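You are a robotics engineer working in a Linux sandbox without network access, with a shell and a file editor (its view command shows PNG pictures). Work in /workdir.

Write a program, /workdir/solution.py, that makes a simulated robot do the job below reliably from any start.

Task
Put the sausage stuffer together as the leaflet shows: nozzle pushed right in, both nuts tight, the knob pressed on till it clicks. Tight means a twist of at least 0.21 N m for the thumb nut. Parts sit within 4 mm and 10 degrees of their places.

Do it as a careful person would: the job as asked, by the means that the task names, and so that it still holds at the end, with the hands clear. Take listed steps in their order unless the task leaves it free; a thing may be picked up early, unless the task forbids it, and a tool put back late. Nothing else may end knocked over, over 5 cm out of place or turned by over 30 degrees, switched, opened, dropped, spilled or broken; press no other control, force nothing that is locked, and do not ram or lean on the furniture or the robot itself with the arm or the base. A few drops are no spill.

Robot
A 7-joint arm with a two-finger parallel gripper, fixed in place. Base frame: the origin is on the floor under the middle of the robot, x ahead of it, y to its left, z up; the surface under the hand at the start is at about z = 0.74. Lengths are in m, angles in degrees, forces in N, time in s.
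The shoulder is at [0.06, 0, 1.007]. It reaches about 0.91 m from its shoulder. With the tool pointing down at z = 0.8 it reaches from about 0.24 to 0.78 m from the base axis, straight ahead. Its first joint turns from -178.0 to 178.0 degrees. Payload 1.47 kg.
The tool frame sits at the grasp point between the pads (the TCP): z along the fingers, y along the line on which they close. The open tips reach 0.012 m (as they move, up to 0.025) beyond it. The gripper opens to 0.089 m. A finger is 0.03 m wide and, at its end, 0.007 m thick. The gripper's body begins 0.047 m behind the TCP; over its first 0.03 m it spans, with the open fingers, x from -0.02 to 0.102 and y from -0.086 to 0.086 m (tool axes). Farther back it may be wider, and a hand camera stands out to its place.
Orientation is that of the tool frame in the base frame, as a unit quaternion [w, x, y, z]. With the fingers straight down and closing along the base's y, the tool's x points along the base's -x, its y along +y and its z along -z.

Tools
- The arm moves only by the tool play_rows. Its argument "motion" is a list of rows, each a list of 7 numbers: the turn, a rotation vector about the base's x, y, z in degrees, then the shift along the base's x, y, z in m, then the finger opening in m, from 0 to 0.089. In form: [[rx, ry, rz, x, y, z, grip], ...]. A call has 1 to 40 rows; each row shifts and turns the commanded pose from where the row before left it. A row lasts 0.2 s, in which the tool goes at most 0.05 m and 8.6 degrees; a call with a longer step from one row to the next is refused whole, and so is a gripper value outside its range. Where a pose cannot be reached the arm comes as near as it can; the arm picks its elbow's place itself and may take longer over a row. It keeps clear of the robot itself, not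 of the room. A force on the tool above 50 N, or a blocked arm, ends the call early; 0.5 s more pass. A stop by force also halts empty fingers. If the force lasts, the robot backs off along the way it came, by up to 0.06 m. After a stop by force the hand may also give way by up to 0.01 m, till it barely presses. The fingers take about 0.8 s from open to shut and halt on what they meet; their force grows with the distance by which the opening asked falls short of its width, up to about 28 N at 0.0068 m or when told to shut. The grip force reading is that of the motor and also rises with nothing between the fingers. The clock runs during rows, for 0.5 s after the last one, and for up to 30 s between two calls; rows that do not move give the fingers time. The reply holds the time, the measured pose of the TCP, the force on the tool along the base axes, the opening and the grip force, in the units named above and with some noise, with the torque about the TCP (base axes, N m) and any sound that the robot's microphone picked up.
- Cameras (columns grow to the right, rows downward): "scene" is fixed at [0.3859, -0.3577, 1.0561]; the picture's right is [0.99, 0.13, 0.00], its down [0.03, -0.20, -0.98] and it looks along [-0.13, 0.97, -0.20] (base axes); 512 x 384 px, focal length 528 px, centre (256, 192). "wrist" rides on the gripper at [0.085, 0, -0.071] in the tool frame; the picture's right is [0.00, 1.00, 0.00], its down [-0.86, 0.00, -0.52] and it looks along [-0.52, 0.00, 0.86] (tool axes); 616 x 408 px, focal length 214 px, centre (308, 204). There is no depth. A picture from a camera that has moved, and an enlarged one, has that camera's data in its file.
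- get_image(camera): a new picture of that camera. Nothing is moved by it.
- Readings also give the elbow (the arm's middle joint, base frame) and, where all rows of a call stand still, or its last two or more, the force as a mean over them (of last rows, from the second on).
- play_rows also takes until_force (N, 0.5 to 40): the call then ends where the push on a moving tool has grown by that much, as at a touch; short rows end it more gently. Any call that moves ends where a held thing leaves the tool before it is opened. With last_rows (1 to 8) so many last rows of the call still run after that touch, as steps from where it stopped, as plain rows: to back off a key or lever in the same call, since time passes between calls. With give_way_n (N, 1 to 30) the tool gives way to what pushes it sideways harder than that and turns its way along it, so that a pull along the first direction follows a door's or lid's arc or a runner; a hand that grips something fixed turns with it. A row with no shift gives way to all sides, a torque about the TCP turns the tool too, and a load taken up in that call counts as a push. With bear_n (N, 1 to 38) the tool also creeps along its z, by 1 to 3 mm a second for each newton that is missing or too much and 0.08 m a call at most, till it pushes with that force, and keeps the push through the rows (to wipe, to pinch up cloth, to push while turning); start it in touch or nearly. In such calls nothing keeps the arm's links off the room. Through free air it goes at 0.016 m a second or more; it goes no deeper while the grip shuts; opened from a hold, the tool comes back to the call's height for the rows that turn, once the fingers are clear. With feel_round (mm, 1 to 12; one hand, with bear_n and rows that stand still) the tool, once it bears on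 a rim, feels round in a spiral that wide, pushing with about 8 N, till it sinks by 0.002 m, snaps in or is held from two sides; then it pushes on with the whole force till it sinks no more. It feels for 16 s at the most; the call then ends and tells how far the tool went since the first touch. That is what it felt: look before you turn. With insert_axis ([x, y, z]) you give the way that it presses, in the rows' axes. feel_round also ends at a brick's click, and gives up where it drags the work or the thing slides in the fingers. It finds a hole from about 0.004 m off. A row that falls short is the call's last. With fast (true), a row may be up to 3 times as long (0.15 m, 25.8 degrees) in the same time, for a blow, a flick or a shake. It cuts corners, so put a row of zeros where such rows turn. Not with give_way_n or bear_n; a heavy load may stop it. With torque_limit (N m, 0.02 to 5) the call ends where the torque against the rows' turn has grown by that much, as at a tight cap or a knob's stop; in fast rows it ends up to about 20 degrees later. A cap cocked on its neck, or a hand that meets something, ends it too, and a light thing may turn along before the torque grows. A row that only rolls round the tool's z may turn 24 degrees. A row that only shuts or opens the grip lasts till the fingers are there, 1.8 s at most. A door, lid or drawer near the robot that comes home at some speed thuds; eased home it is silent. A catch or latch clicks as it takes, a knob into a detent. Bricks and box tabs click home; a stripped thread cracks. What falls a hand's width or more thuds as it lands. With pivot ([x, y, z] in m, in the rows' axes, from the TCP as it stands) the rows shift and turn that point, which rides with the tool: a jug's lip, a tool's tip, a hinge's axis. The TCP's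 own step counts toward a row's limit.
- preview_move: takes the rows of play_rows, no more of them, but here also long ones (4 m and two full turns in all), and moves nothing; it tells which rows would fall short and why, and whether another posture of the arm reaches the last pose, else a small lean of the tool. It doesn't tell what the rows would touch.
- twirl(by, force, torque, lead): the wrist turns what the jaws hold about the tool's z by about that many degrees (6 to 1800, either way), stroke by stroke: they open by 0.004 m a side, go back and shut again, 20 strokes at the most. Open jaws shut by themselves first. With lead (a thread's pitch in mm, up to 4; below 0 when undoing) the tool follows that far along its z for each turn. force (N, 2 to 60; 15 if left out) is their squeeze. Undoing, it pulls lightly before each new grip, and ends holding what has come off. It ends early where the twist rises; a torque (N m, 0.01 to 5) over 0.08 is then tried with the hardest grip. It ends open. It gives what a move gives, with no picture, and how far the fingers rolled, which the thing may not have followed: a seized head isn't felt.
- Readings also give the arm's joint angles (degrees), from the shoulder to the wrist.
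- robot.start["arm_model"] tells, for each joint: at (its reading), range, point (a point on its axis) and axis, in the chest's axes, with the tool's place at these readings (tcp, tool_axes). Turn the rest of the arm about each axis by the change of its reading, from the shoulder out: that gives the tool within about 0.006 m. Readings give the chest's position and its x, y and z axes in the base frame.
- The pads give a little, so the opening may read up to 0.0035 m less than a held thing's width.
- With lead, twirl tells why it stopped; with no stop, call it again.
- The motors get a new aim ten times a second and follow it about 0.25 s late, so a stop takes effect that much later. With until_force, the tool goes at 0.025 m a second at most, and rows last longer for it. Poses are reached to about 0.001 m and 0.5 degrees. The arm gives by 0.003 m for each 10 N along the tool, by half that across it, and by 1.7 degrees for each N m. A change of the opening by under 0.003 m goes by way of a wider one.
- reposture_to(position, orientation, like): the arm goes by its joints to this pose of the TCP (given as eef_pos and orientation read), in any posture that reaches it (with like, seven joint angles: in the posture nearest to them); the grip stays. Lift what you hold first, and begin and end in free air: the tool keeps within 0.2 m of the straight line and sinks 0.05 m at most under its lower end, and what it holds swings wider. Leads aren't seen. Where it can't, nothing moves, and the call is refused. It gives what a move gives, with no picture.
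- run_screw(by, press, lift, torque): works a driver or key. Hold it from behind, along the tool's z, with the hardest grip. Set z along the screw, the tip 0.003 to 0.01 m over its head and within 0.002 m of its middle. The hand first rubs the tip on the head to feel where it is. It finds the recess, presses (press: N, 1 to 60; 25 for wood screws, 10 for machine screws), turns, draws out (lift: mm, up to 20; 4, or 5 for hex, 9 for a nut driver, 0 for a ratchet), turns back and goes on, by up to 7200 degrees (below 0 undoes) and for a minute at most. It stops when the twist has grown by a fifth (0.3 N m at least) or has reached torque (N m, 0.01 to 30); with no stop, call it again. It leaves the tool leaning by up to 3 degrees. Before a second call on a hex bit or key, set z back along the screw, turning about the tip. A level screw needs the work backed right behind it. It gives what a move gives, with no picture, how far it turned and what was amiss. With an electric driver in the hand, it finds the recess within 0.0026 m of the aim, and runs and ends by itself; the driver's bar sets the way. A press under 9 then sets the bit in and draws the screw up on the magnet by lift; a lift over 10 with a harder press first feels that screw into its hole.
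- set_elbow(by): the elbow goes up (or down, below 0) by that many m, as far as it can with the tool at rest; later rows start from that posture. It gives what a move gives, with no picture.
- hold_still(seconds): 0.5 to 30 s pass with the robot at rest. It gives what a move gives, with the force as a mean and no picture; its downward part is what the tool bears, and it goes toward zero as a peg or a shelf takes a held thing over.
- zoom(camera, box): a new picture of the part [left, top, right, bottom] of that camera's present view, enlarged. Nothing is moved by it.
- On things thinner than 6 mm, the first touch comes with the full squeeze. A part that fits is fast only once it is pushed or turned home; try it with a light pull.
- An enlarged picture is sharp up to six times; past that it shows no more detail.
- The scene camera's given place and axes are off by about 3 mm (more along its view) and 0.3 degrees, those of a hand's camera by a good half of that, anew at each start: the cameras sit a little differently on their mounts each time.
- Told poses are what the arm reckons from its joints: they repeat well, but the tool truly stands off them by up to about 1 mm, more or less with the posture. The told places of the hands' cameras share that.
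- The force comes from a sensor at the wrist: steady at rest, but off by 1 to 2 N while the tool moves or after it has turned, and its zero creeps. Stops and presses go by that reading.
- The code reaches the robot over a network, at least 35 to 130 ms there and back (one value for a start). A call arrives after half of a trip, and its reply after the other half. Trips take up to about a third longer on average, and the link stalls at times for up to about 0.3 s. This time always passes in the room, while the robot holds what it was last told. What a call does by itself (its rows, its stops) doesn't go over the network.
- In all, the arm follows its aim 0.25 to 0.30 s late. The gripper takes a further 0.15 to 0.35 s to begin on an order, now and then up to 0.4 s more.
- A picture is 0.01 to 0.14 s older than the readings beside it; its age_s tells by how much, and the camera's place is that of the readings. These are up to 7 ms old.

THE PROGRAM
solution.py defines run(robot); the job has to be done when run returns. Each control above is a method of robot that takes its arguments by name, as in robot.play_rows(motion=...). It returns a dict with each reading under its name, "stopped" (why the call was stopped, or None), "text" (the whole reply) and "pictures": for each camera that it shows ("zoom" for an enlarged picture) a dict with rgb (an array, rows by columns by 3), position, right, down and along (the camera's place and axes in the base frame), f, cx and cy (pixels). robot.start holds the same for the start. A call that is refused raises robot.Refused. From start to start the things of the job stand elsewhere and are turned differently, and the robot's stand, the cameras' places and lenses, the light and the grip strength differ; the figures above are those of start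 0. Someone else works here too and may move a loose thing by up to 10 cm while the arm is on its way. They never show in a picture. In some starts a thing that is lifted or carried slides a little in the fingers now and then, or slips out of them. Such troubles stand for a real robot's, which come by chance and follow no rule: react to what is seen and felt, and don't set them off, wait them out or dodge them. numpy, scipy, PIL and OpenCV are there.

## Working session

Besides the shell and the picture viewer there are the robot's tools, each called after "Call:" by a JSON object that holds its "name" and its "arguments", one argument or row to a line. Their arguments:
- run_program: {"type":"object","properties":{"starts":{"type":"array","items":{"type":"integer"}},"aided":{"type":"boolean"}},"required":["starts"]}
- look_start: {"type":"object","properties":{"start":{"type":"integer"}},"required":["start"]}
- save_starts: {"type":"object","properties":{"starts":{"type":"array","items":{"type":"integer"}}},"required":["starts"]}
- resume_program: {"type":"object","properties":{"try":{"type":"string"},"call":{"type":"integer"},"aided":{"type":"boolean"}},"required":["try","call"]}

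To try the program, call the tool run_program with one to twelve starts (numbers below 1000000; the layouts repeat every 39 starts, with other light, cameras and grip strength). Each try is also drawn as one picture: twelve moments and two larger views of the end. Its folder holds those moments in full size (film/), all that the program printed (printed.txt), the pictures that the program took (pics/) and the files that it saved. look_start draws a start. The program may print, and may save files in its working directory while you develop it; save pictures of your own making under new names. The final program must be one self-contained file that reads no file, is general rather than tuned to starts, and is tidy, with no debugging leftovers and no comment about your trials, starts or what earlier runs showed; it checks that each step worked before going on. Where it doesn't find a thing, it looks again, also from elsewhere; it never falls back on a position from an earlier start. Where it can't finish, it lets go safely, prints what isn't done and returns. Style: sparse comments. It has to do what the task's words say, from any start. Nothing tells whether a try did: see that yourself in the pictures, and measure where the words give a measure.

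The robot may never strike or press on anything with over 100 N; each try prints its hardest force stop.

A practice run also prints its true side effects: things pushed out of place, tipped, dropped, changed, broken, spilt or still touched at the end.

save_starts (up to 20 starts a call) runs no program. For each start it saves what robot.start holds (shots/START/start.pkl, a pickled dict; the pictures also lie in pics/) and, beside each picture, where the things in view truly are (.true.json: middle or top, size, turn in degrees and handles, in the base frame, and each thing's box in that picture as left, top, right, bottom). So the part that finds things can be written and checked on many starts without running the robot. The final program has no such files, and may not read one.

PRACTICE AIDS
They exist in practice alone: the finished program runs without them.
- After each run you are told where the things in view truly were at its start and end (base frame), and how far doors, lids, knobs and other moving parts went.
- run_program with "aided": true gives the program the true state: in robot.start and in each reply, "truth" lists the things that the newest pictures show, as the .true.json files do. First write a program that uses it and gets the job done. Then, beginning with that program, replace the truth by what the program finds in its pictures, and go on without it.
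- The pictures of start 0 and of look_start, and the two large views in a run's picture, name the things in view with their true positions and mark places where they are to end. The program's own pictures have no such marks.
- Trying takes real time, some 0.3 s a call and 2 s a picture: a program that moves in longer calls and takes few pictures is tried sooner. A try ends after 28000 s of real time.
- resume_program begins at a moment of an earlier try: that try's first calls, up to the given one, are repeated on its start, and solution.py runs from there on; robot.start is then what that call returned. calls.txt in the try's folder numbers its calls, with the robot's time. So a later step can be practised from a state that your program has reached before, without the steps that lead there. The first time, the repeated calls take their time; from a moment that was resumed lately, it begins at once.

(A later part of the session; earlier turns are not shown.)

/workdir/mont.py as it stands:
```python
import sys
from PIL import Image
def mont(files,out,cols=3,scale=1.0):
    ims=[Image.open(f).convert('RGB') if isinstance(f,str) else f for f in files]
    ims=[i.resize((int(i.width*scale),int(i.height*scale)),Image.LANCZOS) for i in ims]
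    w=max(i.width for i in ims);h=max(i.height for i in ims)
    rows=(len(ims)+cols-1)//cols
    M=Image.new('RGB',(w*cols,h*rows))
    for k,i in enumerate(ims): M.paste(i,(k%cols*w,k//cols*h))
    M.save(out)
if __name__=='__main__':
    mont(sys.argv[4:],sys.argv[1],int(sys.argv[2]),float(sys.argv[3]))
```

```bash
cd /workdir; cat > tr.py <<'E'
import pickle,json,sys,glob,os
for s in sorted(int(os.path.basename(p)) for p in glob.glob('shots/*')):
    d=pickle.load(open(f'shots/{s}/start.pkl','rb'))
    print('==',s,d['eef_pos'],d['orientation'],d['joint angles'],d['chest position'],'scene',d['pictures']['scene']['position'],d['pictures']['scene']['along'],d['pictures']['scene']['f'],d['pictures']['wrist']['f'])
    T={}
    for c in('scene','wrist'):
        for t in json.load(open(f'shots/{s}/pics/000_{c}.true.json'))['things']:
            T.setdefault((t['name'],tuple(t['centre'])),[t,''])[1]+=c[0]
    for k,(t,c) in sorted(T.items()):
        print('   %-18s'%t['name'],t['centre'],t['size'],t['yaw'],t['tilt'],t['foot_top_z'],c)
E
python3 tr.py
```

```text
== 0 [0.4177, 0.1988, 1.0475] [-0.001, 0.001, 1.0, -0.001] [64.9, -16.1, -31.4, 117.7, -8.6, 76.4, -143.3] [-0.0001, -0.0001, 1.007] scene [ 0.3859 -0.3577  1.0561] [-0.1273  0.9719 -0.198 ] 527.5 214.5
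   palm knob          [0.431, 0.236, 0.771] [0.042, 0.042, 0.034] 105.0 0 [0.754, 0.788] sw
   stop ring          [0.271, 0.383, 0.763] [0.024, 0.023, 0.018] 6.0 0 [0.754, 0.772] sw
   stuffer barrel     [0.275, 0.678, 0.809] [0.058, 0.08, 0.11] -20.0 0 [0.754, 0.864] sw
   stuffer crossbar   [0.481, 0.413, 0.76] [0.16, 0.03, 0.013] 149.0 0 [0.754, 0.767] sw
   stuffer frame      [0.346, 0.544, 0.83] [0.18, 0.1, 0.153] -45.0 0 [0.754, 0.907] sw
   stuffer nozzle     [0.125, 0.704, 0.771] [0.026, 0.026, 0.088] -45.0 90 [0.758, 0.784] sw
   stuffer piston     [0.237, 0.469, 0.837] [0.051, 0.049, 0.167] 75.0 0 [0.754, 0.921] sw
   thumb nut          [0.326, 0.283, 0.754] [0.03, 0.029, 0.018] -45.0 90 [0.734, 0.775] sw
   thumb nut          [0.345, 0.41, 0.763] [0.03, 0.029, 0.018] 86.0 0 [0.754, 0.772] sw
== 1 [0.4571, -0.0471, 1.0654] [0.001, -0.001, 1.0, -0.001] [77.7, -44.4, -58.5, 114.1, -36.8, 92.4, -153.6] [0.0002, 0.0, 1.0069] scene [0.211  0.8358 1.2605] [ 0.1467 -0.8765 -0.4586] 496.2 214.5
   long blue board    [0.45, 0.09, 0.756] [0.88, 0.3, 0.032] -90.0 0 [0.74, 0.772] sw
   palm knob          [0.316, -0.261, 0.771] [0.042, 0.042, 0.034] 83.0 0 [0.754, 0.788] sw
   sausage stuffer leaflet [0.727, 0.074, 0.873] [0.42, 0.193, 0.265] -89.0 0 [0.74, 1.005] sw
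   stop ring          [0.28, 0.089, 0.749] [0.024, 0.023, 0.018] 159.0 0 [0.74, 0.758] sw
   stuffer barrel     [0.31, 0.241, 0.809] [0.058, 0.08, 0.11] 145.0 0 [0.754, 0.864] sw
   stuffer crossbar   [0.535, -0.161, 0.76] [0.16, 0.03, 0.013] 132.0 0 [0.754, 0.767] sw
   stuffer frame      [0.48, 0.09, 0.83] [0.18, 0.1, 0.153] -90.0 0 [0.754, 0.907] sw
   stuffer nozzle     [0.436, 0.36, 0.771] [0.026, 0.026, 0.088] -90.0 90 [0.757, 0.785] sw
   stuffer piston     [0.372, 0.113, 0.837] [0.051, 0.049, 0.167] 61.0 0 [0.754, 0.921] sw
   thumb nut          [0.377, -0.092, 0.763] [0.03, 0.029, 0.018] 38.0 0 [0.754, 0.772] sw
   thumb nut          [0.416, -0.033, 0.763] [0.03, 0.029, 0.018] -112.0 0 [0.754, 0.772] sw
== 2 [0.2774, 0.3019, 1.011] [0.0, 0.0, 1.0, 0.0] [54.2, -20.3, 0.0, 130.0, 0.0, 70.3, -125.8] [0.0001, -0.0001, 1.0068] scene [-0.1837  0.779   1.1219] [ 0.6504 -0.7153 -0.2557] 527.5 214.5
   long blue board    [0.45, 0.19, 0.756] [0.88, 0.3, 0.032] -90.0 0 [0.74, 0.772] sw
   palm knob          [0.348, -0.118, 0.771] [0.042, 0.042, 0.034] -175.0 0 [0.754, 0.788] sw
   stop ring          [0.354, 0.326, 0.763] [0.024, 0.023, 0.018] -158.0 0 [0.754, 0.772] sw
   stuffer barrel     [0.364, 0.25, 0.809] [0.058, 0.08, 0.11] -61.0 0 [0.754, 0.864] sw
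   stuffer crossbar   [0.53, 0.016, 0.76] [0.16, 0.03, 0.013] 154.0 0 [0.754, 0.767] sw
   stuffer frame      [0.48, 0.19, 0.83] [0.18, 0.1, 0.153] -90.0 0 [0.754, 0.907] sw
   stuffer nozzle     [0.436, 0.46, 0.771] [0.026, 0.026, 0.088] -90.0 90 [0.758, 0.784] sw
   stuffer piston     [0.341, 0.121, 0.837] [0.051, 0.049, 0.167] 174.0 0 [0.754, 0.921] sw
   thumb nut          [0.311, -0.009, 0.763] [0.03, 0.029, 0.018] 57.0 0 [0.754, 0.772] sw
   thumb nut          [0.403, 0.066, 0.763] [0.03, 0.029, 0.018] -151.0 0 [0.754, 0.772] sw
== 3 [0.2034, 0.2947, 1.0333] [0.0, 0.001, 1.0, 0.0] [60.5, -29.7, 2.8, 133.6, 1.4, 76.1, -117.3] [-0.0002, 0.0001, 1.0069] scene [ 0.6947 -0.6354  1.2478] [-0.2625  0.9185 -0.2958] 527.5 214.5
   long blue board    [0.361, 0.559, 0.756] [0.88, 0.3, 0.032] -45.0 0 [0.74, 0.772] sw
   palm knob          [0.488, 0.231, 0.771] [0.042, 0.042, 0.034] -66.0 0 [0.754, 0.788] sw
   stop ring          [0.398, 0.367, 0.763] [0.024, 0.023, 0.018] -92.0 0 [0.754, 0.772] sw
   stuffer barrel     [0.258, 0.671, 0.809] [0.058, 0.08, 0.11] 76.0 0 [0.754, 0.864] sw
   stuffer crossbar   [0.584, 0.447, 0.76] [0.16, 0.03, 0.013] -154.0 0 [0.754, 0.767] sw
   stuffer frame      [0.382, 0.58, 0.83] [0.18, 0.1, 0.153] -45.0 0 [0.754, 0.907] sw
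   stuffer nozzle     [0.16, 0.739, 0.771] [0.026, 0.026, 0.088] -45.0 90 [0.757, 0.785] sw
   stuffer piston     [0.595, 0.26, 0.837] [0.051, 0.049, 0.167] -133.0 0 [0.754, 0.921] sw
   thumb nut          [0.404, 0.287, 0.754] [0.03, 0.029, 0.018] 119.0 57 [0.732, 0.776] sw
   thumb nut          [0.508, 0.359, 0.763] [0.03, 0.029, 0.018] 122.0 0 [0.754, 0.772] sw
== 4 [0.2324, 0.4305, 1.0967] [0.0, 0.0, 1.0, 0.0] [65.8, -2.6, 2.3, 98.6, 0.1, 84.1, -111.9] [-0.0001, 0.0001, 1.007] scene [-0.4958  0.5211  1.2224] [ 0.9185 -0.0866 -0.3858] 527.5 214.5
   long blue board    [0.325, 0.523, 0.756] [0.88, 0.3, 0.032] -45.0 0 [0.74, 0.772] sw
   palm knob          [0.447, 0.24, 0.771] [0.042, 0.042, 0.034] 28.0 0 [0.754, 0.788] sw
   stop ring          [0.322, 0.412, 0.763] [0.024, 0.023, 0.018] -102.0 0 [0.754, 0.772] sw
   stuffer barrel     [0.275, 0.678, 0.809] [0.058, 0.08, 0.11] -20.0 0 [0.754, 0.864] sw
   stuffer crossbar   [0.569, 0.262, 0.76] [0.16, 0.03, 0.013] -10.0 0 [0.754, 0.767] sw
   stuffer frame      [0.346, 0.544, 0.83] [0.18, 0.1, 0.153] -45.0 0 [0.754, 0.907] sw
   stuffer nozzle     [0.124, 0.704, 0.771] [0.026, 0.026, 0.088] -45.0 90 [0.758, 0.784] sw
   stuffer piston     [0.219, 0.503, 0.837] [0.051, 0.049, 0.167] -100.0 0 [0.754, 0.921] sw
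   thumb nut          [0.36, 0.325, 0.763] [0.03, 0.029, 0.018] 81.0 0 [0.754, 0.772] sw
   thumb nut          [0.431, 0.34, 0.763] [0.03, 0.029, 0.018] 31.0 0 [0.754, 0.772] sw
== 5 [0.4517, 0.2847, 1.0086] [0.0, -0.001, 1.0, 0.0] [31.5, 1.4, 4.5, 108.4, -0.1, 70.2, -144.0] [-0.0, -0.0002, 1.0069] scene [ 0.3606 -0.7895  1.1762] [ 0.1825  0.9178 -0.3525] 497.4 214.5
   long blue board    [0.6, 0.09, 0.756] [0.88, 0.3, 0.032] -90.0 0 [0.74, 0.772] sw
   palm knob          [0.485, -0.274, 0.771] [0.042, 0.042, 0.034] -113.0 0 [0.754, 0.788] sw
   stop ring          [0.476, -0.016, 0.763] [0.024, 0.023, 0.018] -10.0 0 [0.754, 0.772] sw
   stuffer barrel     [0.674, 0.235, 0.809] [0.058, 0.08, 0.11] -65.0 0 [0.754, 0.864] sw
   stuffer crossbar   [0.666, -0.2, 0.76] [0.16, 0.03, 0.013] 140.0 0 [0.754, 0.767] sw
   stuffer frame      [0.63, 0.09, 0.83] [0.18, 0.1, 0.153] -90.0 0 [0.754, 0.907] sw
   stuffer nozzle     [0.586, 0.36, 0.771] [0.026, 0.026, 0.088] -90.0 90 [0.758, 0.784] sw
   stuffer piston     [0.467, 0.187, 0.837] [0.051, 0.049, 0.167] -66.0 0 [0.754, 0.921] sw
   thumb nut          [0.504, -0.168, 0.763] [0.03, 0.029, 0.018] 0.0 0 [0.754, 0.772] sw
   thumb nut          [0.562, -0.04, 0.763] [0.03, 0.029, 0.018] -143.0 0 [0.754, 0.772] sw
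== 6 [0.4541, 0.2808, 1.0074] [0.0, 0.0, 1.0, 0.0] [30.9, 1.4, 4.6, 108.7, -0.1, 69.9, -144.4] [-0.0, 0.0001, 1.007] scene [ 0.5519 -0.4397  1.1832] [-0.2763  0.8926 -0.3563] 472.3 214.5
   long blue board    [0.325, 0.453, 0.756] [0.88, 0.3, 0.032] -45.0 0 [0.74, 0.772] sw
   palm knob          [0.493, 0.114, 0.771] [0.042, 0.042, 0.034] -89.0 0 [0.754, 0.788] sw
   sausage stuffer leaflet [0.516, 0.643, 0.873] [0.42, 0.193, 0.265] -45.0 0 [0.74, 1.005] sw
   stop ring          [0.238, 0.467, 0.763] [0.024, 0.023, 0.018] 30.0 0 [0.754, 0.772] sw
   stuffer barrel     [0.113, 0.461, 0.809] [0.058, 0.08, 0.11] 66.0 0 [0.754, 0.864] sw
   stuffer crossbar   [0.554, 0.256, 0.76] [0.16, 0.03, 0.013] 145.0 0 [0.754, 0.767] sw
   stuffer frame      [0.346, 0.474, 0.83] [0.18, 0.1, 0.153] -45.0 0 [0.754, 0.907] sw
   stuffer nozzle     [0.124, 0.634, 0.771] [0.026, 0.026, 0.088] -45.0 90 [0.758, 0.784] sw
   stuffer piston     [0.608, 0.369, 0.837] [0.051, 0.049, 0.167] -12.0 0 [0.754, 0.921] sw
   thumb nut          [0.338, 0.276, 0.763] [0.03, 0.029, 0.018] 10.0 0 [0.754, 0.772] sw
   thumb nut          [0.405, 0.248, 0.763] [0.03, 0.029, 0.018] -64.0 0 [0.754, 0.772] sw
== 7 [0.2175, 0.4305, 1.0673] [0.0, 0.0, 1.0, 0.0] [68.6, -4.1, 1.3, 105.0, 0.1, 79.0, -110.2] [0.0, 0.0001, 1.0071] scene [-0.613   0.4169  1.1654] [ 0.9456 -0.0076 -0.3251] 527.5 214.5
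   long blue board    [0.255, 0.453, 0.756] [0.88, 0.3, 0.032] -45.0 0 [0.74, 0.772] sw
   palm knob          [0.358, 0.151, 0.771] [0.042, 0.042, 0.034] -106.0 0 [0.754, 0.788] sw
   sausage stuffer leaflet [0.478, 0.623, 0.873] [0.42, 0.193, 0.265] -47.0 0 [0.74, 1.005] sw
   stop ring          [0.293, 0.614, 0.763] [0.024, 0.023, 0.018] 37.0 0 [0.754, 0.772] sw
   stuffer barrel     [0.137, 0.397, 0.809] [0.058, 0.08, 0.11] 17.0 0 [0.754, 0.864] sw
   stuffer crossbar   [0.513, 0.18, 0.76] [0.16, 0.03, 0.013] 35.0 0 [0.754, 0.767] sw
   stuffer frame      [0.276, 0.474, 0.83] [0.18, 0.1, 0.153] -45.0 0 [0.754, 0.907] sw
   stuffer nozzle     [0.054, 0.634, 0.771] [0.026, 0.026, 0.088] -45.0 90 [0.758, 0.784] sw
   stuffer piston     [0.258, 0.258, 0.837] [0.051, 0.049, 0.167] 113.0 0 [0.754, 0.921] sw
   thumb nut          [0.26, 0.358, 0.763] [0.03, 0.029, 0.018] -123.0 0 [0.754, 0.772] sw
   thumb nut          [0.325, 0.218, 0.763] [0.03, 0.029, 0.018] 72.0 0 [0.754, 0.772] sw
== 8 [0.4302, 0.3166, 1.0447] [0.0, -0.002, 1.0, 0.001] [38.4, 1.5, 2.1, 102.4, 0.0, 76.1, -139.6] [-0.0002, -0.0001, 1.007] scene [ 0.6608 -0.3106  1.0605] [-0.5784  0.7918 -0.1962] 487.1 214.5
   long blue board    [0.219, 0.488, 0.756] [0.88, 0.3, 0.032] -45.0 0 [0.74, 0.772] sw
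   palm knob          [0.37, 0.213, 0.771] [0.042, 0.042, 0.034] 0.0 0 [0.754, 0.788] sw
   sausage stuffer leaflet [0.445, 0.647, 0.873] [0.42, 0.193, 0.265] -45.0 0 [0.74, 1.005] sw
   stop ring          [0.209, 0.289, 0.763] [0.024, 0.023, 0.018] 46.0 0 [0.754, 0.772] sw
   stuffer barrel     [0.132, 0.625, 0.809] [0.058, 0.08, 0.11] 47.0 0 [0.754, 0.864] sw
   stuffer crossbar   [0.398, 0.364, 0.76] [0.16, 0.03, 0.013] 135.0 0 [0.754, 0.767] sw
   stuffer frame      [0.24, 0.509, 0.83] [0.18, 0.1, 0.153] -45.0 0 [0.754, 0.907] sw
   stuffer nozzle     [0.018, 0.669, 0.771] [0.026, 0.026, 0.088] -45.0 90 [0.758, 0.784] sw
   stuffer piston     [0.423, 0.167, 0.837] [0.051, 0.049, 0.167] 48.0 0 [0.754, 0.921] sw
   thumb nut          [0.265, 0.305, 0.763] [0.03, 0.029, 0.018] 70.0 0 [0.754, 0.772] sw
   thumb nut          [0.314, 0.182, 0.763] [0.03, 0.029, 0.018] 165.0 0 [0.754, 0.772] sw
== 9 [0.4091, 0.3039, 1.0747] [0.001, -0.001, 1.0, 0.0] [40.8, -3.3, 0.3, 102.9, 0.0, 80.2, -139.0] [0.0001, 0.0002, 1.0071] scene [-0.5401  0.4105  1.2218] [ 0.9246 -0.0479 -0.3778] 527.5 214.5
   long blue board    [0.29, 0.417, 0.756] [0.88, 0.3, 0.032] -45.0 0 [0.74, 0.772] sw
   palm knob          [0.411, 0.093, 0.771] [0.042, 0.042, 0.034] -50.0 0 [0.754, 0.788] sw
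   sausage stuffer leaflet [0.481, 0.608, 0.873] [0.42, 0.193, 0.265] -45.0 0 [0.74, 1.005] sw
   stop ring          [0.245, 0.35, 0.763] [0.024, 0.023, 0.018] 147.0 0 [0.754, 0.772] sw
   stuffer barrel     [0.24, 0.572, 0.809] [0.058, 0.08, 0.11] -20.0 0 [0.754, 0.864] sw
   stuffer crossbar   [0.474, 0.332, 0.76] [0.16, 0.03, 0.013] 76.0 0 [0.754, 0.767] sw
   stuffer frame      [0.311, 0.438, 0.83] [0.18, 0.1, 0.153] -45.0 0 [0.754, 0.907] sw
   stuffer nozzle     [0.089, 0.598, 0.771] [0.026, 0.026, 0.088] -45.0 90 [0.758, 0.784] sw
   stuffer piston     [0.206, 0.308, 0.837] [0.051, 0.049, 0.167] -148.0 0 [0.754, 0.921] sw
   thumb nut          [0.26, 0.247, 0.763] [0.03, 0.029, 0.018] 176.0 0 [0.754, 0.772] sw
   thumb nut          [0.359, 0.226, 0.763] [0.03, 0.029, 0.018] -3.0 0 [0.754, 0.772] sw
== 10 [0.4198, 0.3305, 1.066] [0.001, 0.001, 1.0, 0.001] [40.8, 1.7, 1.8, 98.6, -0.1, 79.5, -137.3] [-0.0001, 0.0001, 1.0069] scene [-0.0991  0.7004  1.1755] [ 0.5891 -0.7274 -0.3518] 512.9 214.5
   long blue board    [0.45, 0.14, 0.756] [0.88, 0.3, 0.032] -90.0 0 [0.74, 0.772] sw
   palm knob          [0.414, -0.147, 0.771] [0.042, 0.042, 0.034] -108.0 0 [0.754, 0.788] sw
   sausage stuffer leaflet [0.72, 0.127, 0.873] [0.42, 0.193, 0.265] -90.0 0 [0.74, 1.005] sw
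   stop ring          [0.585, 0.18, 0.763] [0.024, 0.023, 0.018] -155.0 0 [0.754, 0.772] sw
   stuffer barrel     [0.524, 0.285, 0.809] [0.058, 0.08, 0.11] -65.0 0 [0.754, 0.864] sw
   stuffer crossbar   [0.315, -0.047, 0.76] [0.16, 0.03, 0.013] -80.0 0 [0.754, 0.767] sw
   stuffer frame      [0.48, 0.14, 0.83] [0.18, 0.1, 0.153] -90.0 0 [0.754, 0.907] sw
   stuffer nozzle     [0.436, 0.41, 0.771] [0.026, 0.026, 0.088] -90.0 90 [0.758, 0.784] sw
   stuffer piston     [0.463, -0.059, 0.837] [0.051, 0.049, 0.167] -82.0 0 [0.754, 0.921] sw
   thumb nut          [0.39, -0.01, 0.763] [0.03, 0.029, 0.018] -90.0 0 [0.754, 0.772] sw
   thumb nut          [0.404, -0.055, 0.763] [0.03, 0.029, 0.018] -80.0 0 [0.754, 0.772] sw
== 11 [0.3376, 0.3566, 1.0037] [-0.001, 0.0, 1.0, 0.001] [50.9, -4.7, 1.1, 116.0, 0.2, 68.6, -128.1] [-0.0001, 0.0, 1.0069] scene [-0.2143  0.7635  1.0645] [ 0.637  -0.7502 -0.1773] 527.5 214.5
   long blue board    [0.4, 0.09, 0.756] [0.88, 0.3, 0.032] -90.0 0 [0.74, 0.772] sw
   palm knob          [0.298, -0.252, 0.771] [0.042, 0.042, 0.034] 30.0 0 [0.754, 0.788] sw
   stop ring          [0.253, 0.028, 0.763] [0.024, 0.023, 0.018] 90.0 0 [0.754, 0.772] sw
   stuffer barrel     [0.295, 0.167, 0.809] [0.058, 0.08, 0.11] -85.0 0 [0.754, 0.864] sw
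   stuffer crossbar   [0.453, -0.225, 0.76] [0.16, 0.03, 0.013] 150.0 0 [0.754, 0.767] sw
   stuffer frame      [0.43, 0.09, 0.83] [0.18, 0.1, 0.153] -90.0 0 [0.754, 0.907] sw
   stuffer nozzle     [0.386, 0.36, 0.771] [0.026, 0.026, 0.088] -90.0 90 [0.758, 0.784] sw
   stuffer piston     [0.454, -0.067, 0.837] [0.051, 0.049, 0.167] -170.0 0 [0.754, 0.921] sw
   thumb nut          [0.3, -0.092, 0.763] [0.03, 0.029, 0.018] 107.0 0 [0.754, 0.772] sw
   thumb nut          [0.32, -0.161, 0.763] [0.03, 0.029, 0.018] 6.0 0 [0.754, 0.772] sw
== 12 [0.4089, 0.2804, 1.0897] [0.0, -0.001, 1.0, 0.001] [38.7, -6.0, 0.0, 103.4, 0.0, 82.5, -141.3] [0.0, 0.0001, 1.0072] scene [ 0.16   -0.7575  1.2405] [ 0.2146  0.8806 -0.4225] 503.3 214.5
   long blue board    [0.45, 0.04, 0.756] [0.88, 0.3, 0.032] -90.0 0 [0.74, 0.772] sw
   palm knob          [0.353, -0.259, 0.771] [0.042, 0.042, 0.034] 116.0 0 [0.754, 0.788] sw
   stop ring          [0.306, 0.219, 0.763] [0.024, 0.023, 0.018] 159.0 0 [0.754, 0.772] sw
   stuffer barrel     [0.308, -0.003, 0.809] [0.058, 0.08, 0.11] -162.0 0 [0.754, 0.864] sw
   stuffer crossbar   [0.513, -0.213, 0.76] [0.16, 0.03, 0.013] 174.0 0 [0.754, 0.767] sw
   stuffer frame      [0.48, 0.04, 0.83] [0.18, 0.1, 0.153] -90.0 0 [0.754, 0.907] sw
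   stuffer nozzle     [0.436, 0.31, 0.771] [0.026, 0.026, 0.088] -90.0 90 [0.758, 0.784] sw
   stuffer piston     [0.315, -0.118, 0.837] [0.051, 0.049, 0.167] -109.0 0 [0.754, 0.921] sw
   thumb nut          [0.314, -0.185, 0.763] [0.03, 0.029, 0.018] 155.0 0 [0.754, 0.772] sw
   thumb nut          [0.379, -0.13, 0.763] [0.03, 0.029, 0.018] -176.0 0 [0.754, 0.772] sw
== 13 [0.3865, 0.0629, 1.1061] [0.0, 0.0, 1.0, 0.0] [79.2, -45.2, -42.3, 118.2, -28.8, 97.5, -137.5] [-0.0, -0.0001, 1.0069] scene [ 0.7436 -0.7648  1.1816] [-0.3073  0.9251 -0.2231] 527.5 214.5
   palm knob          [0.515, 0.214, 0.771] [0.042, 0.042, 0.034] -33.0 0 [0.754, 0.788] sw
   stop ring          [0.471, 0.421, 0.763] [0.024, 0.023, 0.018] -91.0 0 [0.754, 0.772] sw
   stuffer barrel     [0.275, 0.608, 0.809] [0.058, 0.08, 0.11] -20.0 0 [0.754, 0.864] sw
   stuffer crossbar   [0.609, 0.282, 0.76] [0.16, 0.03, 0.013] -43.0 0 [0.754, 0.767] sw
   stuffer nozzle     [0.124, 0.634, 0.771] [0.026, 0.026, 0.088] -45.0 90 [0.758, 0.784] sw
   stuffer piston     [0.444, 0.287, 0.837] [0.051, 0.049, 0.167] 57.0 0 [0.754, 0.921] sw
   thumb nut          [0.291, 0.361, 0.763] [0.03, 0.029, 0.018] -84.0 0 [0.754, 0.772] sw
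   thumb nut          [0.403, 0.231, 0.763] [0.03, 0.029, 0.018] 66.0 0 [0.754, 0.772] sw
== 14 [0.3964, 0.1217, 1.0827] [-0.001, 0.001, 1.0, 0.0] [87.4, -40.4, -46.5, 118.9, -28.0, 91.3, -132.0] [0.0, -0.0002, 1.0069] scene [ 0.6073 -0.3731  1.0729] [-0.4329  0.8655 -0.2522] 527.5 214.5
   palm knob          [0.458, 0.141, 0.771] [0.042, 0.042, 0.034] -121.0 0 [0.754, 0.788] sw
   stop ring          [0.461, 0.409, 0.763] [0.024, 0.023, 0.018] 166.0 0 [0.754, 0.772] sw
   stuffer barrel     [0.136, 0.424, 0.809] [0.058, 0.08, 0.11] 136.0 0 [0.754, 0.864] sw
   stuffer crossbar   [0.456, 0.292, 0.76] [0.16, 0.03, 0.013] -74.0 0 [0.754, 0.767] sw
   stuffer nozzle     [0.089, 0.598, 0.771] [0.026, 0.026, 0.088] -45.0 90 [0.758, 0.784] sw
   stuffer piston     [0.23, 0.383, 0.837] [0.051, 0.049, 0.167] -19.0 0 [0.754, 0.921] sw
   thumb nut          [0.297, 0.296, 0.763] [0.03, 0.029, 0.018] 100.0 0 [0.754, 0.772] sw
   thumb nut          [0.428, 0.206, 0.763] [0.03, 0.029, 0.018] 53.0 0 [0.754, 0.772] sw
== 15 [0.1962, 0.4007, 1.109] [0.0, 0.0, 1.0, 0.0] [68.6, -10.2, 2.4, 104.6, 0.4, 85.6, -109.1] [0.0002, 0.0001, 1.007] scene [ 0.7    -0.4056  1.1221] [-0.4499  0.8537 -0.2625] 509.2 214.5
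   long blue board    [0.325, 0.453, 0.756] [0.88, 0.3, 0.032] -45.0 0 [0.74, 0.772] sw
   palm knob          [0.428, 0.151, 0.771] [0.042, 0.042, 0.034] 45.0 0 [0.754, 0.788] sw
   stop ring          [0.288, 0.411, 0.763] [0.024, 0.023, 0.018] -16.0 0 [0.754, 0.772] sw
   stuffer barrel     [0.181, 0.409, 0.809] [0.058, 0.08, 0.11] 5.0 0 [0.754, 0.864] sw
   stuffer crossbar   [0.564, 0.267, 0.76] [0.16, 0.03, 0.013] -84.0 0 [0.754, 0.767] sw
   stuffer frame      [0.346, 0.474, 0.83] [0.18, 0.1, 0.153] -45.0 0 [0.754, 0.907] sw
   stuffer nozzle     [0.124, 0.634, 0.771] [0.026, 0.026, 0.088] -45.0 90 [0.758, 0.784] sw
   stuffer piston     [0.263, 0.325, 0.837] [0.051, 0.049, 0.167] 115.0 0 [0.754, 0.921] sw
   thumb nut          [0.31, 0.26, 0.763] [0.03, 0.029, 0.018] -140.0 0 [0.754, 0.772] sw
   thumb nut          [0.383, 0.187, 0.763] [0.03, 0.029, 0.018] -59.0 0 [0.754, 0.772] sw
== 16 [0.4004, -0.0931, 1.0802] [0.0, -0.001, 1.0, 0.0] [-97.4, -53.3, 49.7, 118.6, 38.4, 99.7, 125.4] [0.0001, 0.0, 1.007] scene [-0.2236  0.7314  1.1632] [ 0.6846 -0.6701 -0.287 ] 527.5 214.5
   long blue board    [0.45, 0.14, 0.756] [0.88, 0.3, 0.032] -90.0 0 [0.74, 0.772] sw
   palm knob          [0.347, -0.208, 0.771] [0.042, 0.042, 0.034] 162.0 0 [0.754, 0.788] sw
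   stop ring          [0.401, 0.196, 0.763] [0.024, 0.023, 0.018] -50.0 0 [0.754, 0.772] sw
   stuffer barrel     [0.301, 0.217, 0.809] [0.058, 0.08, 0.11] -158.0 0 [0.754, 0.864] sw
   stuffer crossbar   [0.558, -0.136, 0.76] [0.16, 0.03, 0.013] 164.0 0 [0.754, 0.767] sw
   stuffer frame      [0.48, 0.14, 0.83] [0.18, 0.1, 0.153] -90.0 0 [0.754, 0.907] sw
   stuffer nozzle     [0.436, 0.41, 0.771] [0.026, 0.026, 0.088] -90.0 90 [0.757, 0.785] sw
   stuffer piston     [0.477, -0.061, 0.837] [0.051, 0.049, 0.167] -2.0 0 [0.754, 0.921] sw
   thumb nut          [0.303, -0.029, 0.763] [0.03, 0.029, 0.018] 64.0 0 [0.754, 0.772] sw
   thumb nut          [0.378, 0.023, 0.763] [0.03, 0.029, 0.018] 83.0 0 [0.754, 0.772] sw
== 17 [0.4744, -0.0573, 1.0633] [0.0, -0.002, 1.0, 0.0] [80.1, -42.5, -62.6, 111.1, -36.9, 91.4, -156.1] [-0.0, -0.0001, 1.0071] scene [0.0146 0.8243 1.0676] [ 0.3517 -0.9112 -0.2144] 489.4 214.5
   long blue board    [0.4, 0.09, 0.756] [0.88, 0.3, 0.032] -90.0 0 [0.74, 0.772] sw
   palm knob          [0.251, -0.231, 0.771] [0.042, 0.042, 0.034] -76.0 0 [0.754, 0.788] sw
   sausage stuffer leaflet [0.68, 0.088, 0.873] [0.42, 0.193, 0.265] -90.0 0 [0.74, 1.005] sw
   stop ring          [0.239, 0.228, 0.751] [0.024, 0.023, 0.018] -87.0 90 [0.736, 0.766] sw
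   stuffer barrel     [0.474, 0.235, 0.809] [0.058, 0.08, 0.11] -65.0 0 [0.754, 0.864] sw
   stuffer crossbar   [0.367, -0.242, 0.76] [0.16, 0.03, 0.013] 108.0 0 [0.754, 0.767] sw
   stuffer frame      [0.43, 0.09, 0.83] [0.18, 0.1, 0.153] -90.0 0 [0.754, 0.907] sw
   stuffer nozzle     [0.386, 0.36, 0.771] [0.026, 0.026, 0.088] -90.0 90 [0.757, 0.785] sw
   stuffer piston     [0.348, 0.252, 0.837] [0.051, 0.049, 0.167] 119.0 0 [0.754, 0.921] sw
   thumb nut          [0.239, -0.142, 0.754] [0.03, 0.029, 0.018] 68.0 56 [0.732, 0.775] sw
   thumb nut          [0.294, 0.033, 0.763] [0.03, 0.029, 0.018] -50.0 0 [0.754, 0.772] sw
== 18 [0.4696, -0.2396, 1.0066] [0.001, 0.001, 1.0, 0.0] [-27.5, -0.5, -2.9, 111.0, 0.1, 69.4, 149.7] [0.0, 0.0, 1.0071] scene [-0.3309  1.0133  1.3688] [ 0.6006 -0.6971 -0.3917] 527.5 214.5
   palm knob          [0.312, -0.086, 0.771] [0.042, 0.042, 0.034] 57.0 0 [0.754, 0.788] sw
   stop ring          [0.496, 0.074, 0.763] [0.024, 0.023, 0.018] -8.0 0 [0.754, 0.772] sw
   stuffer barrel     [0.34, 0.17, 0.809] [0.058, 0.08, 0.11] -154.0 0 [0.754, 0.864] sw
   stuffer crossbar   [0.506, -0.081, 0.76] [0.16, 0.03, 0.013] 66.0 0 [0.754, 0.767] sw
   stuffer nozzle     [0.436, 0.46, 0.771] [0.026, 0.026, 0.088] -90.0 90 [0.758, 0.784] sw
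   stuffer piston     [0.571, 0.042, 0.837] [0.051, 0.049, 0.167] -90.0 0 [0.754, 0.921] sw
   thumb nut          [0.285, -0.014, 0.754] [0.03, 0.029, 0.018] 102.0 90 [0.736, 0.773] sw
   thumb nut          [0.358, 0.045, 0.763] [0.03, 0.029, 0.018] 149.0 0 [0.754, 0.772] sw
== 19 [0.4009, -0.0792, 1.0697] [-0.001, -0.001, 1.0, 0.001] [-95.6, -55.2, 50.1, 120.6, 39.6, 99.5, 126.3] [0.0, -0.0001, 1.007] scene [-0.309   0.642   1.0814] [ 0.7853 -0.5866 -0.1979] 527.5 214.5
   long blue board    [0.4, 0.14, 0.756] [0.88, 0.3, 0.032] -90.0 0 [0.74, 0.772] sw
   palm knob          [0.257, -0.163, 0.771] [0.042, 0.042, 0.034] -88.0 0 [0.754, 0.788] sw
   sausage stuffer leaflet [0.672, 0.086, 0.873] [0.42, 0.193, 0.265] -90.0 0 [0.74, 1.005] sw
   stop ring          [0.42, 0.311, 0.763] [0.024, 0.023, 0.018] 28.0 0 [0.754, 0.772] sw
   stuffer barrel     [0.272, 0.213, 0.809] [0.058, 0.08, 0.11] -168.0 0 [0.754, 0.864] sw
   stuffer crossbar   [0.272, 0.068, 0.76] [0.16, 0.03, 0.013] -95.0 0 [0.754, 0.767] sw
   stuffer frame      [0.43, 0.14, 0.83] [0.18, 0.1, 0.153] -90.0 0 [0.754, 0.907] sw
   stuffer nozzle     [0.386, 0.41, 0.771] [0.026, 0.026, 0.088] -90.0 90 [0.758, 0.784] sw
   stuffer piston     [0.381, -0.24, 0.837] [0.051, 0.049, 0.167] -136.0 0 [0.754, 0.921] sw
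   thumb nut          [0.254, -0.083, 0.763] [0.03, 0.029, 0.018] -145.0 0 [0.754, 0.772] sw
   thumb nut          [0.337, 0.074, 0.763] [0.03, 0.029, 0.018] -173.0 0 [0.754, 0.772] sw
== 20 [0.4519, 0.099, 1.015] [0.0, 0.0, 1.0, 0.0] [56.6, -18.2, -37.5, 123.5, -11.6, 71.5, -155.9] [0.0001, -0.0001, 1.007] scene [0.0971 0.7993 1.0793] [ 0.3954 -0.8845 -0.2477] 527.5 214.5
   long blue board    [0.45, 0.04, 0.756] [0.88, 0.3, 0.032] -90.0 0 [0.74, 0.772] sw
   palm knob          [0.35, -0.284, 0.771] [0.042, 0.042, 0.034] -88.0 0 [0.754, 0.788] sw
   sausage stuffer leaflet [0.723, 0.036, 0.873] [0.42, 0.193, 0.265] -89.0 0 [0.74, 1.005] sw
   stop ring          [0.436, 0.197, 0.763] [0.024, 0.023, 0.018] 21.0 0 [0.754, 0.772] sw
   stuffer barrel     [0.524, 0.185, 0.809] [0.058, 0.08, 0.11] -65.0 0 [0.754, 0.864] sw
   stuffer crossbar   [0.503, -0.24, 0.76] [0.16, 0.03, 0.013] -122.0 0 [0.754, 0.767] sw
   stuffer frame      [0.48, 0.04, 0.83] [0.18, 0.1, 0.153] -90.0 0 [0.754, 0.907] sw
   stuffer nozzle     [0.436, 0.31, 0.771] [0.026, 0.026, 0.088] -90.0 90 [0.758, 0.784] sw
   stuffer piston     [0.478, -0.102, 0.837] [0.051, 0.049, 0.167] 89.0 0 [0.754, 0.921] sw
   thumb nut          [0.336, -0.088, 0.763] [0.03, 0.029, 0.018] 71.0 0 [0.754, 0.772] sw
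   thumb nut          [0.383, -0.23, 0.763] [0.03, 0.029, 0.018] -166.0 0 [0.754, 0.772] sw
== 21 [0.3685, 0.1354, 1.1064] [0.001, 0.003, 1.0, 0.0] [68.3, -33.3, -31.1, 119.0, -16.5, 90.2, -138.2] [-0.0, 0.0001, 1.007] scene [ 0.2317 -0.7815  1.154 ] [ 0.1301  0.931  -0.341 ] 475.6 214.5
   long blue board    [0.45, 0.04, 0.756] [0.88, 0.3, 0.032] -90.0 0 [0.74, 0.772] sw
   palm knob          [0.399, -0.299, 0.771] [0.042, 0.042, 0.034] 101.0 0 [0.754, 0.788] sw
   stop ring          [0.586, -0.001, 0.763] [0.024, 0.023, 0.018] -131.0 0 [0.754, 0.772] sw
   stuffer barrel     [0.344, 0.175, 0.809] [0.058, 0.08, 0.11] 17.0 0 [0.754, 0.864] sw
   stuffer crossbar   [0.378, 0.028, 0.76] [0.16, 0.03, 0.013] 84.0 0 [0.754, 0.767] sw
   stuffer frame      [0.48, 0.04, 0.83] [0.18, 0.1, 0.153] -90.0 0 [0.754, 0.907] sw
   stuffer nozzle     [0.436, 0.31, 0.771] [0.026, 0.026, 0.088] -90.0 90 [0.758, 0.784] sw
   stuffer piston     [0.576, -0.091, 0.837] [0.051, 0.049, 0.167] -63.0 0 [0.754, 0.921] sw
   thumb nut          [0.324, -0.229, 0.763] [0.03, 0.029, 0.018] -77.0 0 [0.754, 0.772] sw
   thumb nut          [0.401, -0.175, 0.763] [0.03, 0.029, 0.018] 164.0 0 [0.754, 0.772] sw
== 22 [0.2618, 0.2613, 1.0013] [0.0, -0.001, 1.0, -0.001] [52.3, -28.7, 0.1, 138.1, 0.0, 70.6, -127.7] [0.0001, 0.0001, 1.0069] scene [-0.5503  0.4281  1.2036] [ 0.927  -0.0649 -0.3695] 507.6 214.5
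   long blue board    [0.29, 0.488, 0.756] [0.88, 0.3, 0.032] -45.0 0 [0.74, 0.772] sw
   palm knob          [0.495, 0.157, 0.771] [0.042, 0.042, 0.034] 134.0 0 [0.754, 0.788] sw
   stop ring          [0.04, 0.541, 0.763] [0.024, 0.023, 0.018] -155.0 0 [0.754, 0.772] sw
   stuffer barrel     [0.24, 0.643, 0.809] [0.058, 0.08, 0.11] -20.0 0 [0.754, 0.864] sw
   stuffer crossbar   [0.206, 0.424, 0.76] [0.16, 0.03, 0.013] -22.0 0 [0.754, 0.767] sw
   stuffer frame      [0.311, 0.509, 0.83] [0.18, 0.1, 0.153] -45.0 0 [0.754, 0.907] sw
   stuffer nozzle     [0.089, 0.669, 0.771] [0.026, 0.026, 0.088] -45.0 90 [0.758, 0.784] sw
   stuffer piston     [0.309, 0.272, 0.837] [0.051, 0.049, 0.167] -153.0 0 [0.754, 0.921] sw
   thumb nut          [0.4, 0.262, 0.763] [0.03, 0.029, 0.018] -71.0 0 [0.754, 0.772] sw
   thumb nut          [0.448, 0.202, 0.763] [0.03, 0.029, 0.018] -63.0 0 [0.754, 0.772] sw
== 23 [-0.0034, 0.3853, 1.0763] [0.0, 0.0, 1.0, 0.0] [98.0, -17.1, 1.1, 116.5, 0.3, 80.6, -80.9] [0.0001, -0.0, 1.007] scene [ 0.7354 -0.3822  1.1501] [-0.5273  0.7882 -0.3173] 501.9 214.5
   long blue board    [0.29, 0.417, 0.756] [0.88, 0.3, 0.032] -45.0 0 [0.74, 0.772] sw
   palm knob          [0.434, 0.071, 0.771] [0.042, 0.042, 0.034] -146.0 0 [0.754, 0.788] sw
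   stop ring          [0.404, 0.462, 0.763] [0.024, 0.023, 0.018] 34.0 0 [0.754, 0.772] sw
   stuffer barrel     [0.24, 0.572, 0.809] [0.058, 0.08, 0.11] -20.0 0 [0.754, 0.864] sw
   stuffer crossbar   [0.559, 0.237, 0.76] [0.16, 0.03, 0.013] 53.0 0 [0.754, 0.767] sw
   stuffer frame      [0.311, 0.438, 0.83] [0.18, 0.1, 0.153] -45.0 0 [0.754, 0.907] sw
   stuffer nozzle     [0.089, 0.598, 0.771] [0.026, 0.026, 0.088] -45.0 90 [0.758, 0.784] sw
   stuffer piston     [0.395, 0.139, 0.837] [0.051, 0.049, 0.167] 150.0 0 [0.754, 0.921] sw
   thumb nut          [0.32, 0.234, 0.763] [0.03, 0.029, 0.018] 63.0 0 [0.754, 0.772] sw
   thumb nut          [0.387, 0.263, 0.763] [0.03, 0.029, 0.018] 22.0 0 [0.754, 0.772] sw
== 24 [-0.0462, 0.3771, 1.079] [0.0, 0.0, 1.0, 0.0] [105.4, -16.8, 0.3, 115.8, 0.1, 81.0, -74.4] [-0.0, -0.0, 1.007] scene [ 0.5642 -0.3375  1.2754] [-0.4036  0.7808 -0.477 ] 467.0 214.5
   palm knob          [0.47, 0.161, 0.771] [0.042, 0.042, 0.034] -159.0 0 [0.754, 0.788] sw
   stop ring          [0.059, 0.448, 0.763] [0.024, 0.023, 0.018] -72.0 0 [0.754, 0.772] sw
   stuffer barrel     [0.178, 0.348, 0.809] [0.058, 0.08, 0.11] 106.0 0 [0.754, 0.864] sw
   stuffer crossbar   [0.28, 0.359, 0.76] [0.16, 0.03, 0.013] -45.0 0 [0.754, 0.767] sw
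   stuffer nozzle     [0.054, 0.634, 0.771] [0.026, 0.026, 0.088] -45.0 90 [0.758, 0.784] sw
   stuffer piston     [0.482, 0.354, 0.837] [0.051, 0.049, 0.167] 124.0 0 [0.754, 0.921] sw
   thumb nut          [0.26, 0.272, 0.763] [0.03, 0.029, 0.018] 80.0 0 [0.754, 0.772] sw
   thumb nut          [0.337, 0.165, 0.763] [0.03, 0.029, 0.018] -91.0 0 [0.754, 0.772] sw
== 25 [0.3156, 0.3554, 1.0262] [0.0, 0.0, 1.0, 0.0] [53.6, -7.9, 0.7, 115.7, 0.1, 72.1, -125.9] [-0.0001, 0.0001, 1.007] scene [-0.8525  0.4245  1.143 ] [ 0.9817  0.0298 -0.1883] 527.5 214.5
   long blue board    [0.361, 0.559, 0.756] [0.88, 0.3, 0.032] -45.0 0 [0.74, 0.772] sw
   palm knob          [0.494, 0.252, 0.771] [0.042, 0.042, 0.034] 9.0 0 [0.754, 0.788] sw
   stop ring          [0.252, 0.549, 0.763] [0.024, 0.023, 0.018] -78.0 0 [0.754, 0.772] sw
   stuffer barrel     [0.313, 0.431, 0.809] [0.058, 0.08, 0.11] -134.0 0 [0.754, 0.864] sw
   stuffer crossbar   [0.607, 0.454, 0.76] [0.16, 0.03, 0.013] 37.0 0 [0.754, 0.767] sw
   stuffer frame      [0.382, 0.58, 0.83] [0.18, 0.1, 0.153] -45.0 0 [0.754, 0.907] sw
   stuffer nozzle     [0.16, 0.74, 0.771] [0.026, 0.026, 0.088] -45.0 90 [0.758, 0.784] sw
   stuffer piston     [0.599, 0.309, 0.837] [0.051, 0.049, 0.167] 176.0 0 [0.754, 0.921] sw
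   thumb nut          [0.428, 0.333, 0.763] [0.03, 0.029, 0.018] -45.0 0 [0.754, 0.772] sw
   thumb nut          [0.449, 0.378, 0.763] [0.03, 0.029, 0.018] -100.0 0 [0.754, 0.772] sw
```

```bash
cd /workdir; python3 mont.py tmp/m.png 4 1 $(for s in 0 1 2 3 4 5 6 7 8 9 10 11; do echo shots/$s/pics/000_scene.png; done); python3 mont.py tmp/m2.png 4 1 $(for s in 13 14 15 16 17 18 19 20 21 22 24 25; do echo shots/$s/pics/000_scene.png; done);  python3 mont.py tmp/m3.png 3 1 $(for s in 1 2 3 5 8 13 14 17 18 19 24 25; do echo shots/$s/pics/000_wrist.png; done)
```

```text
(no output)
```

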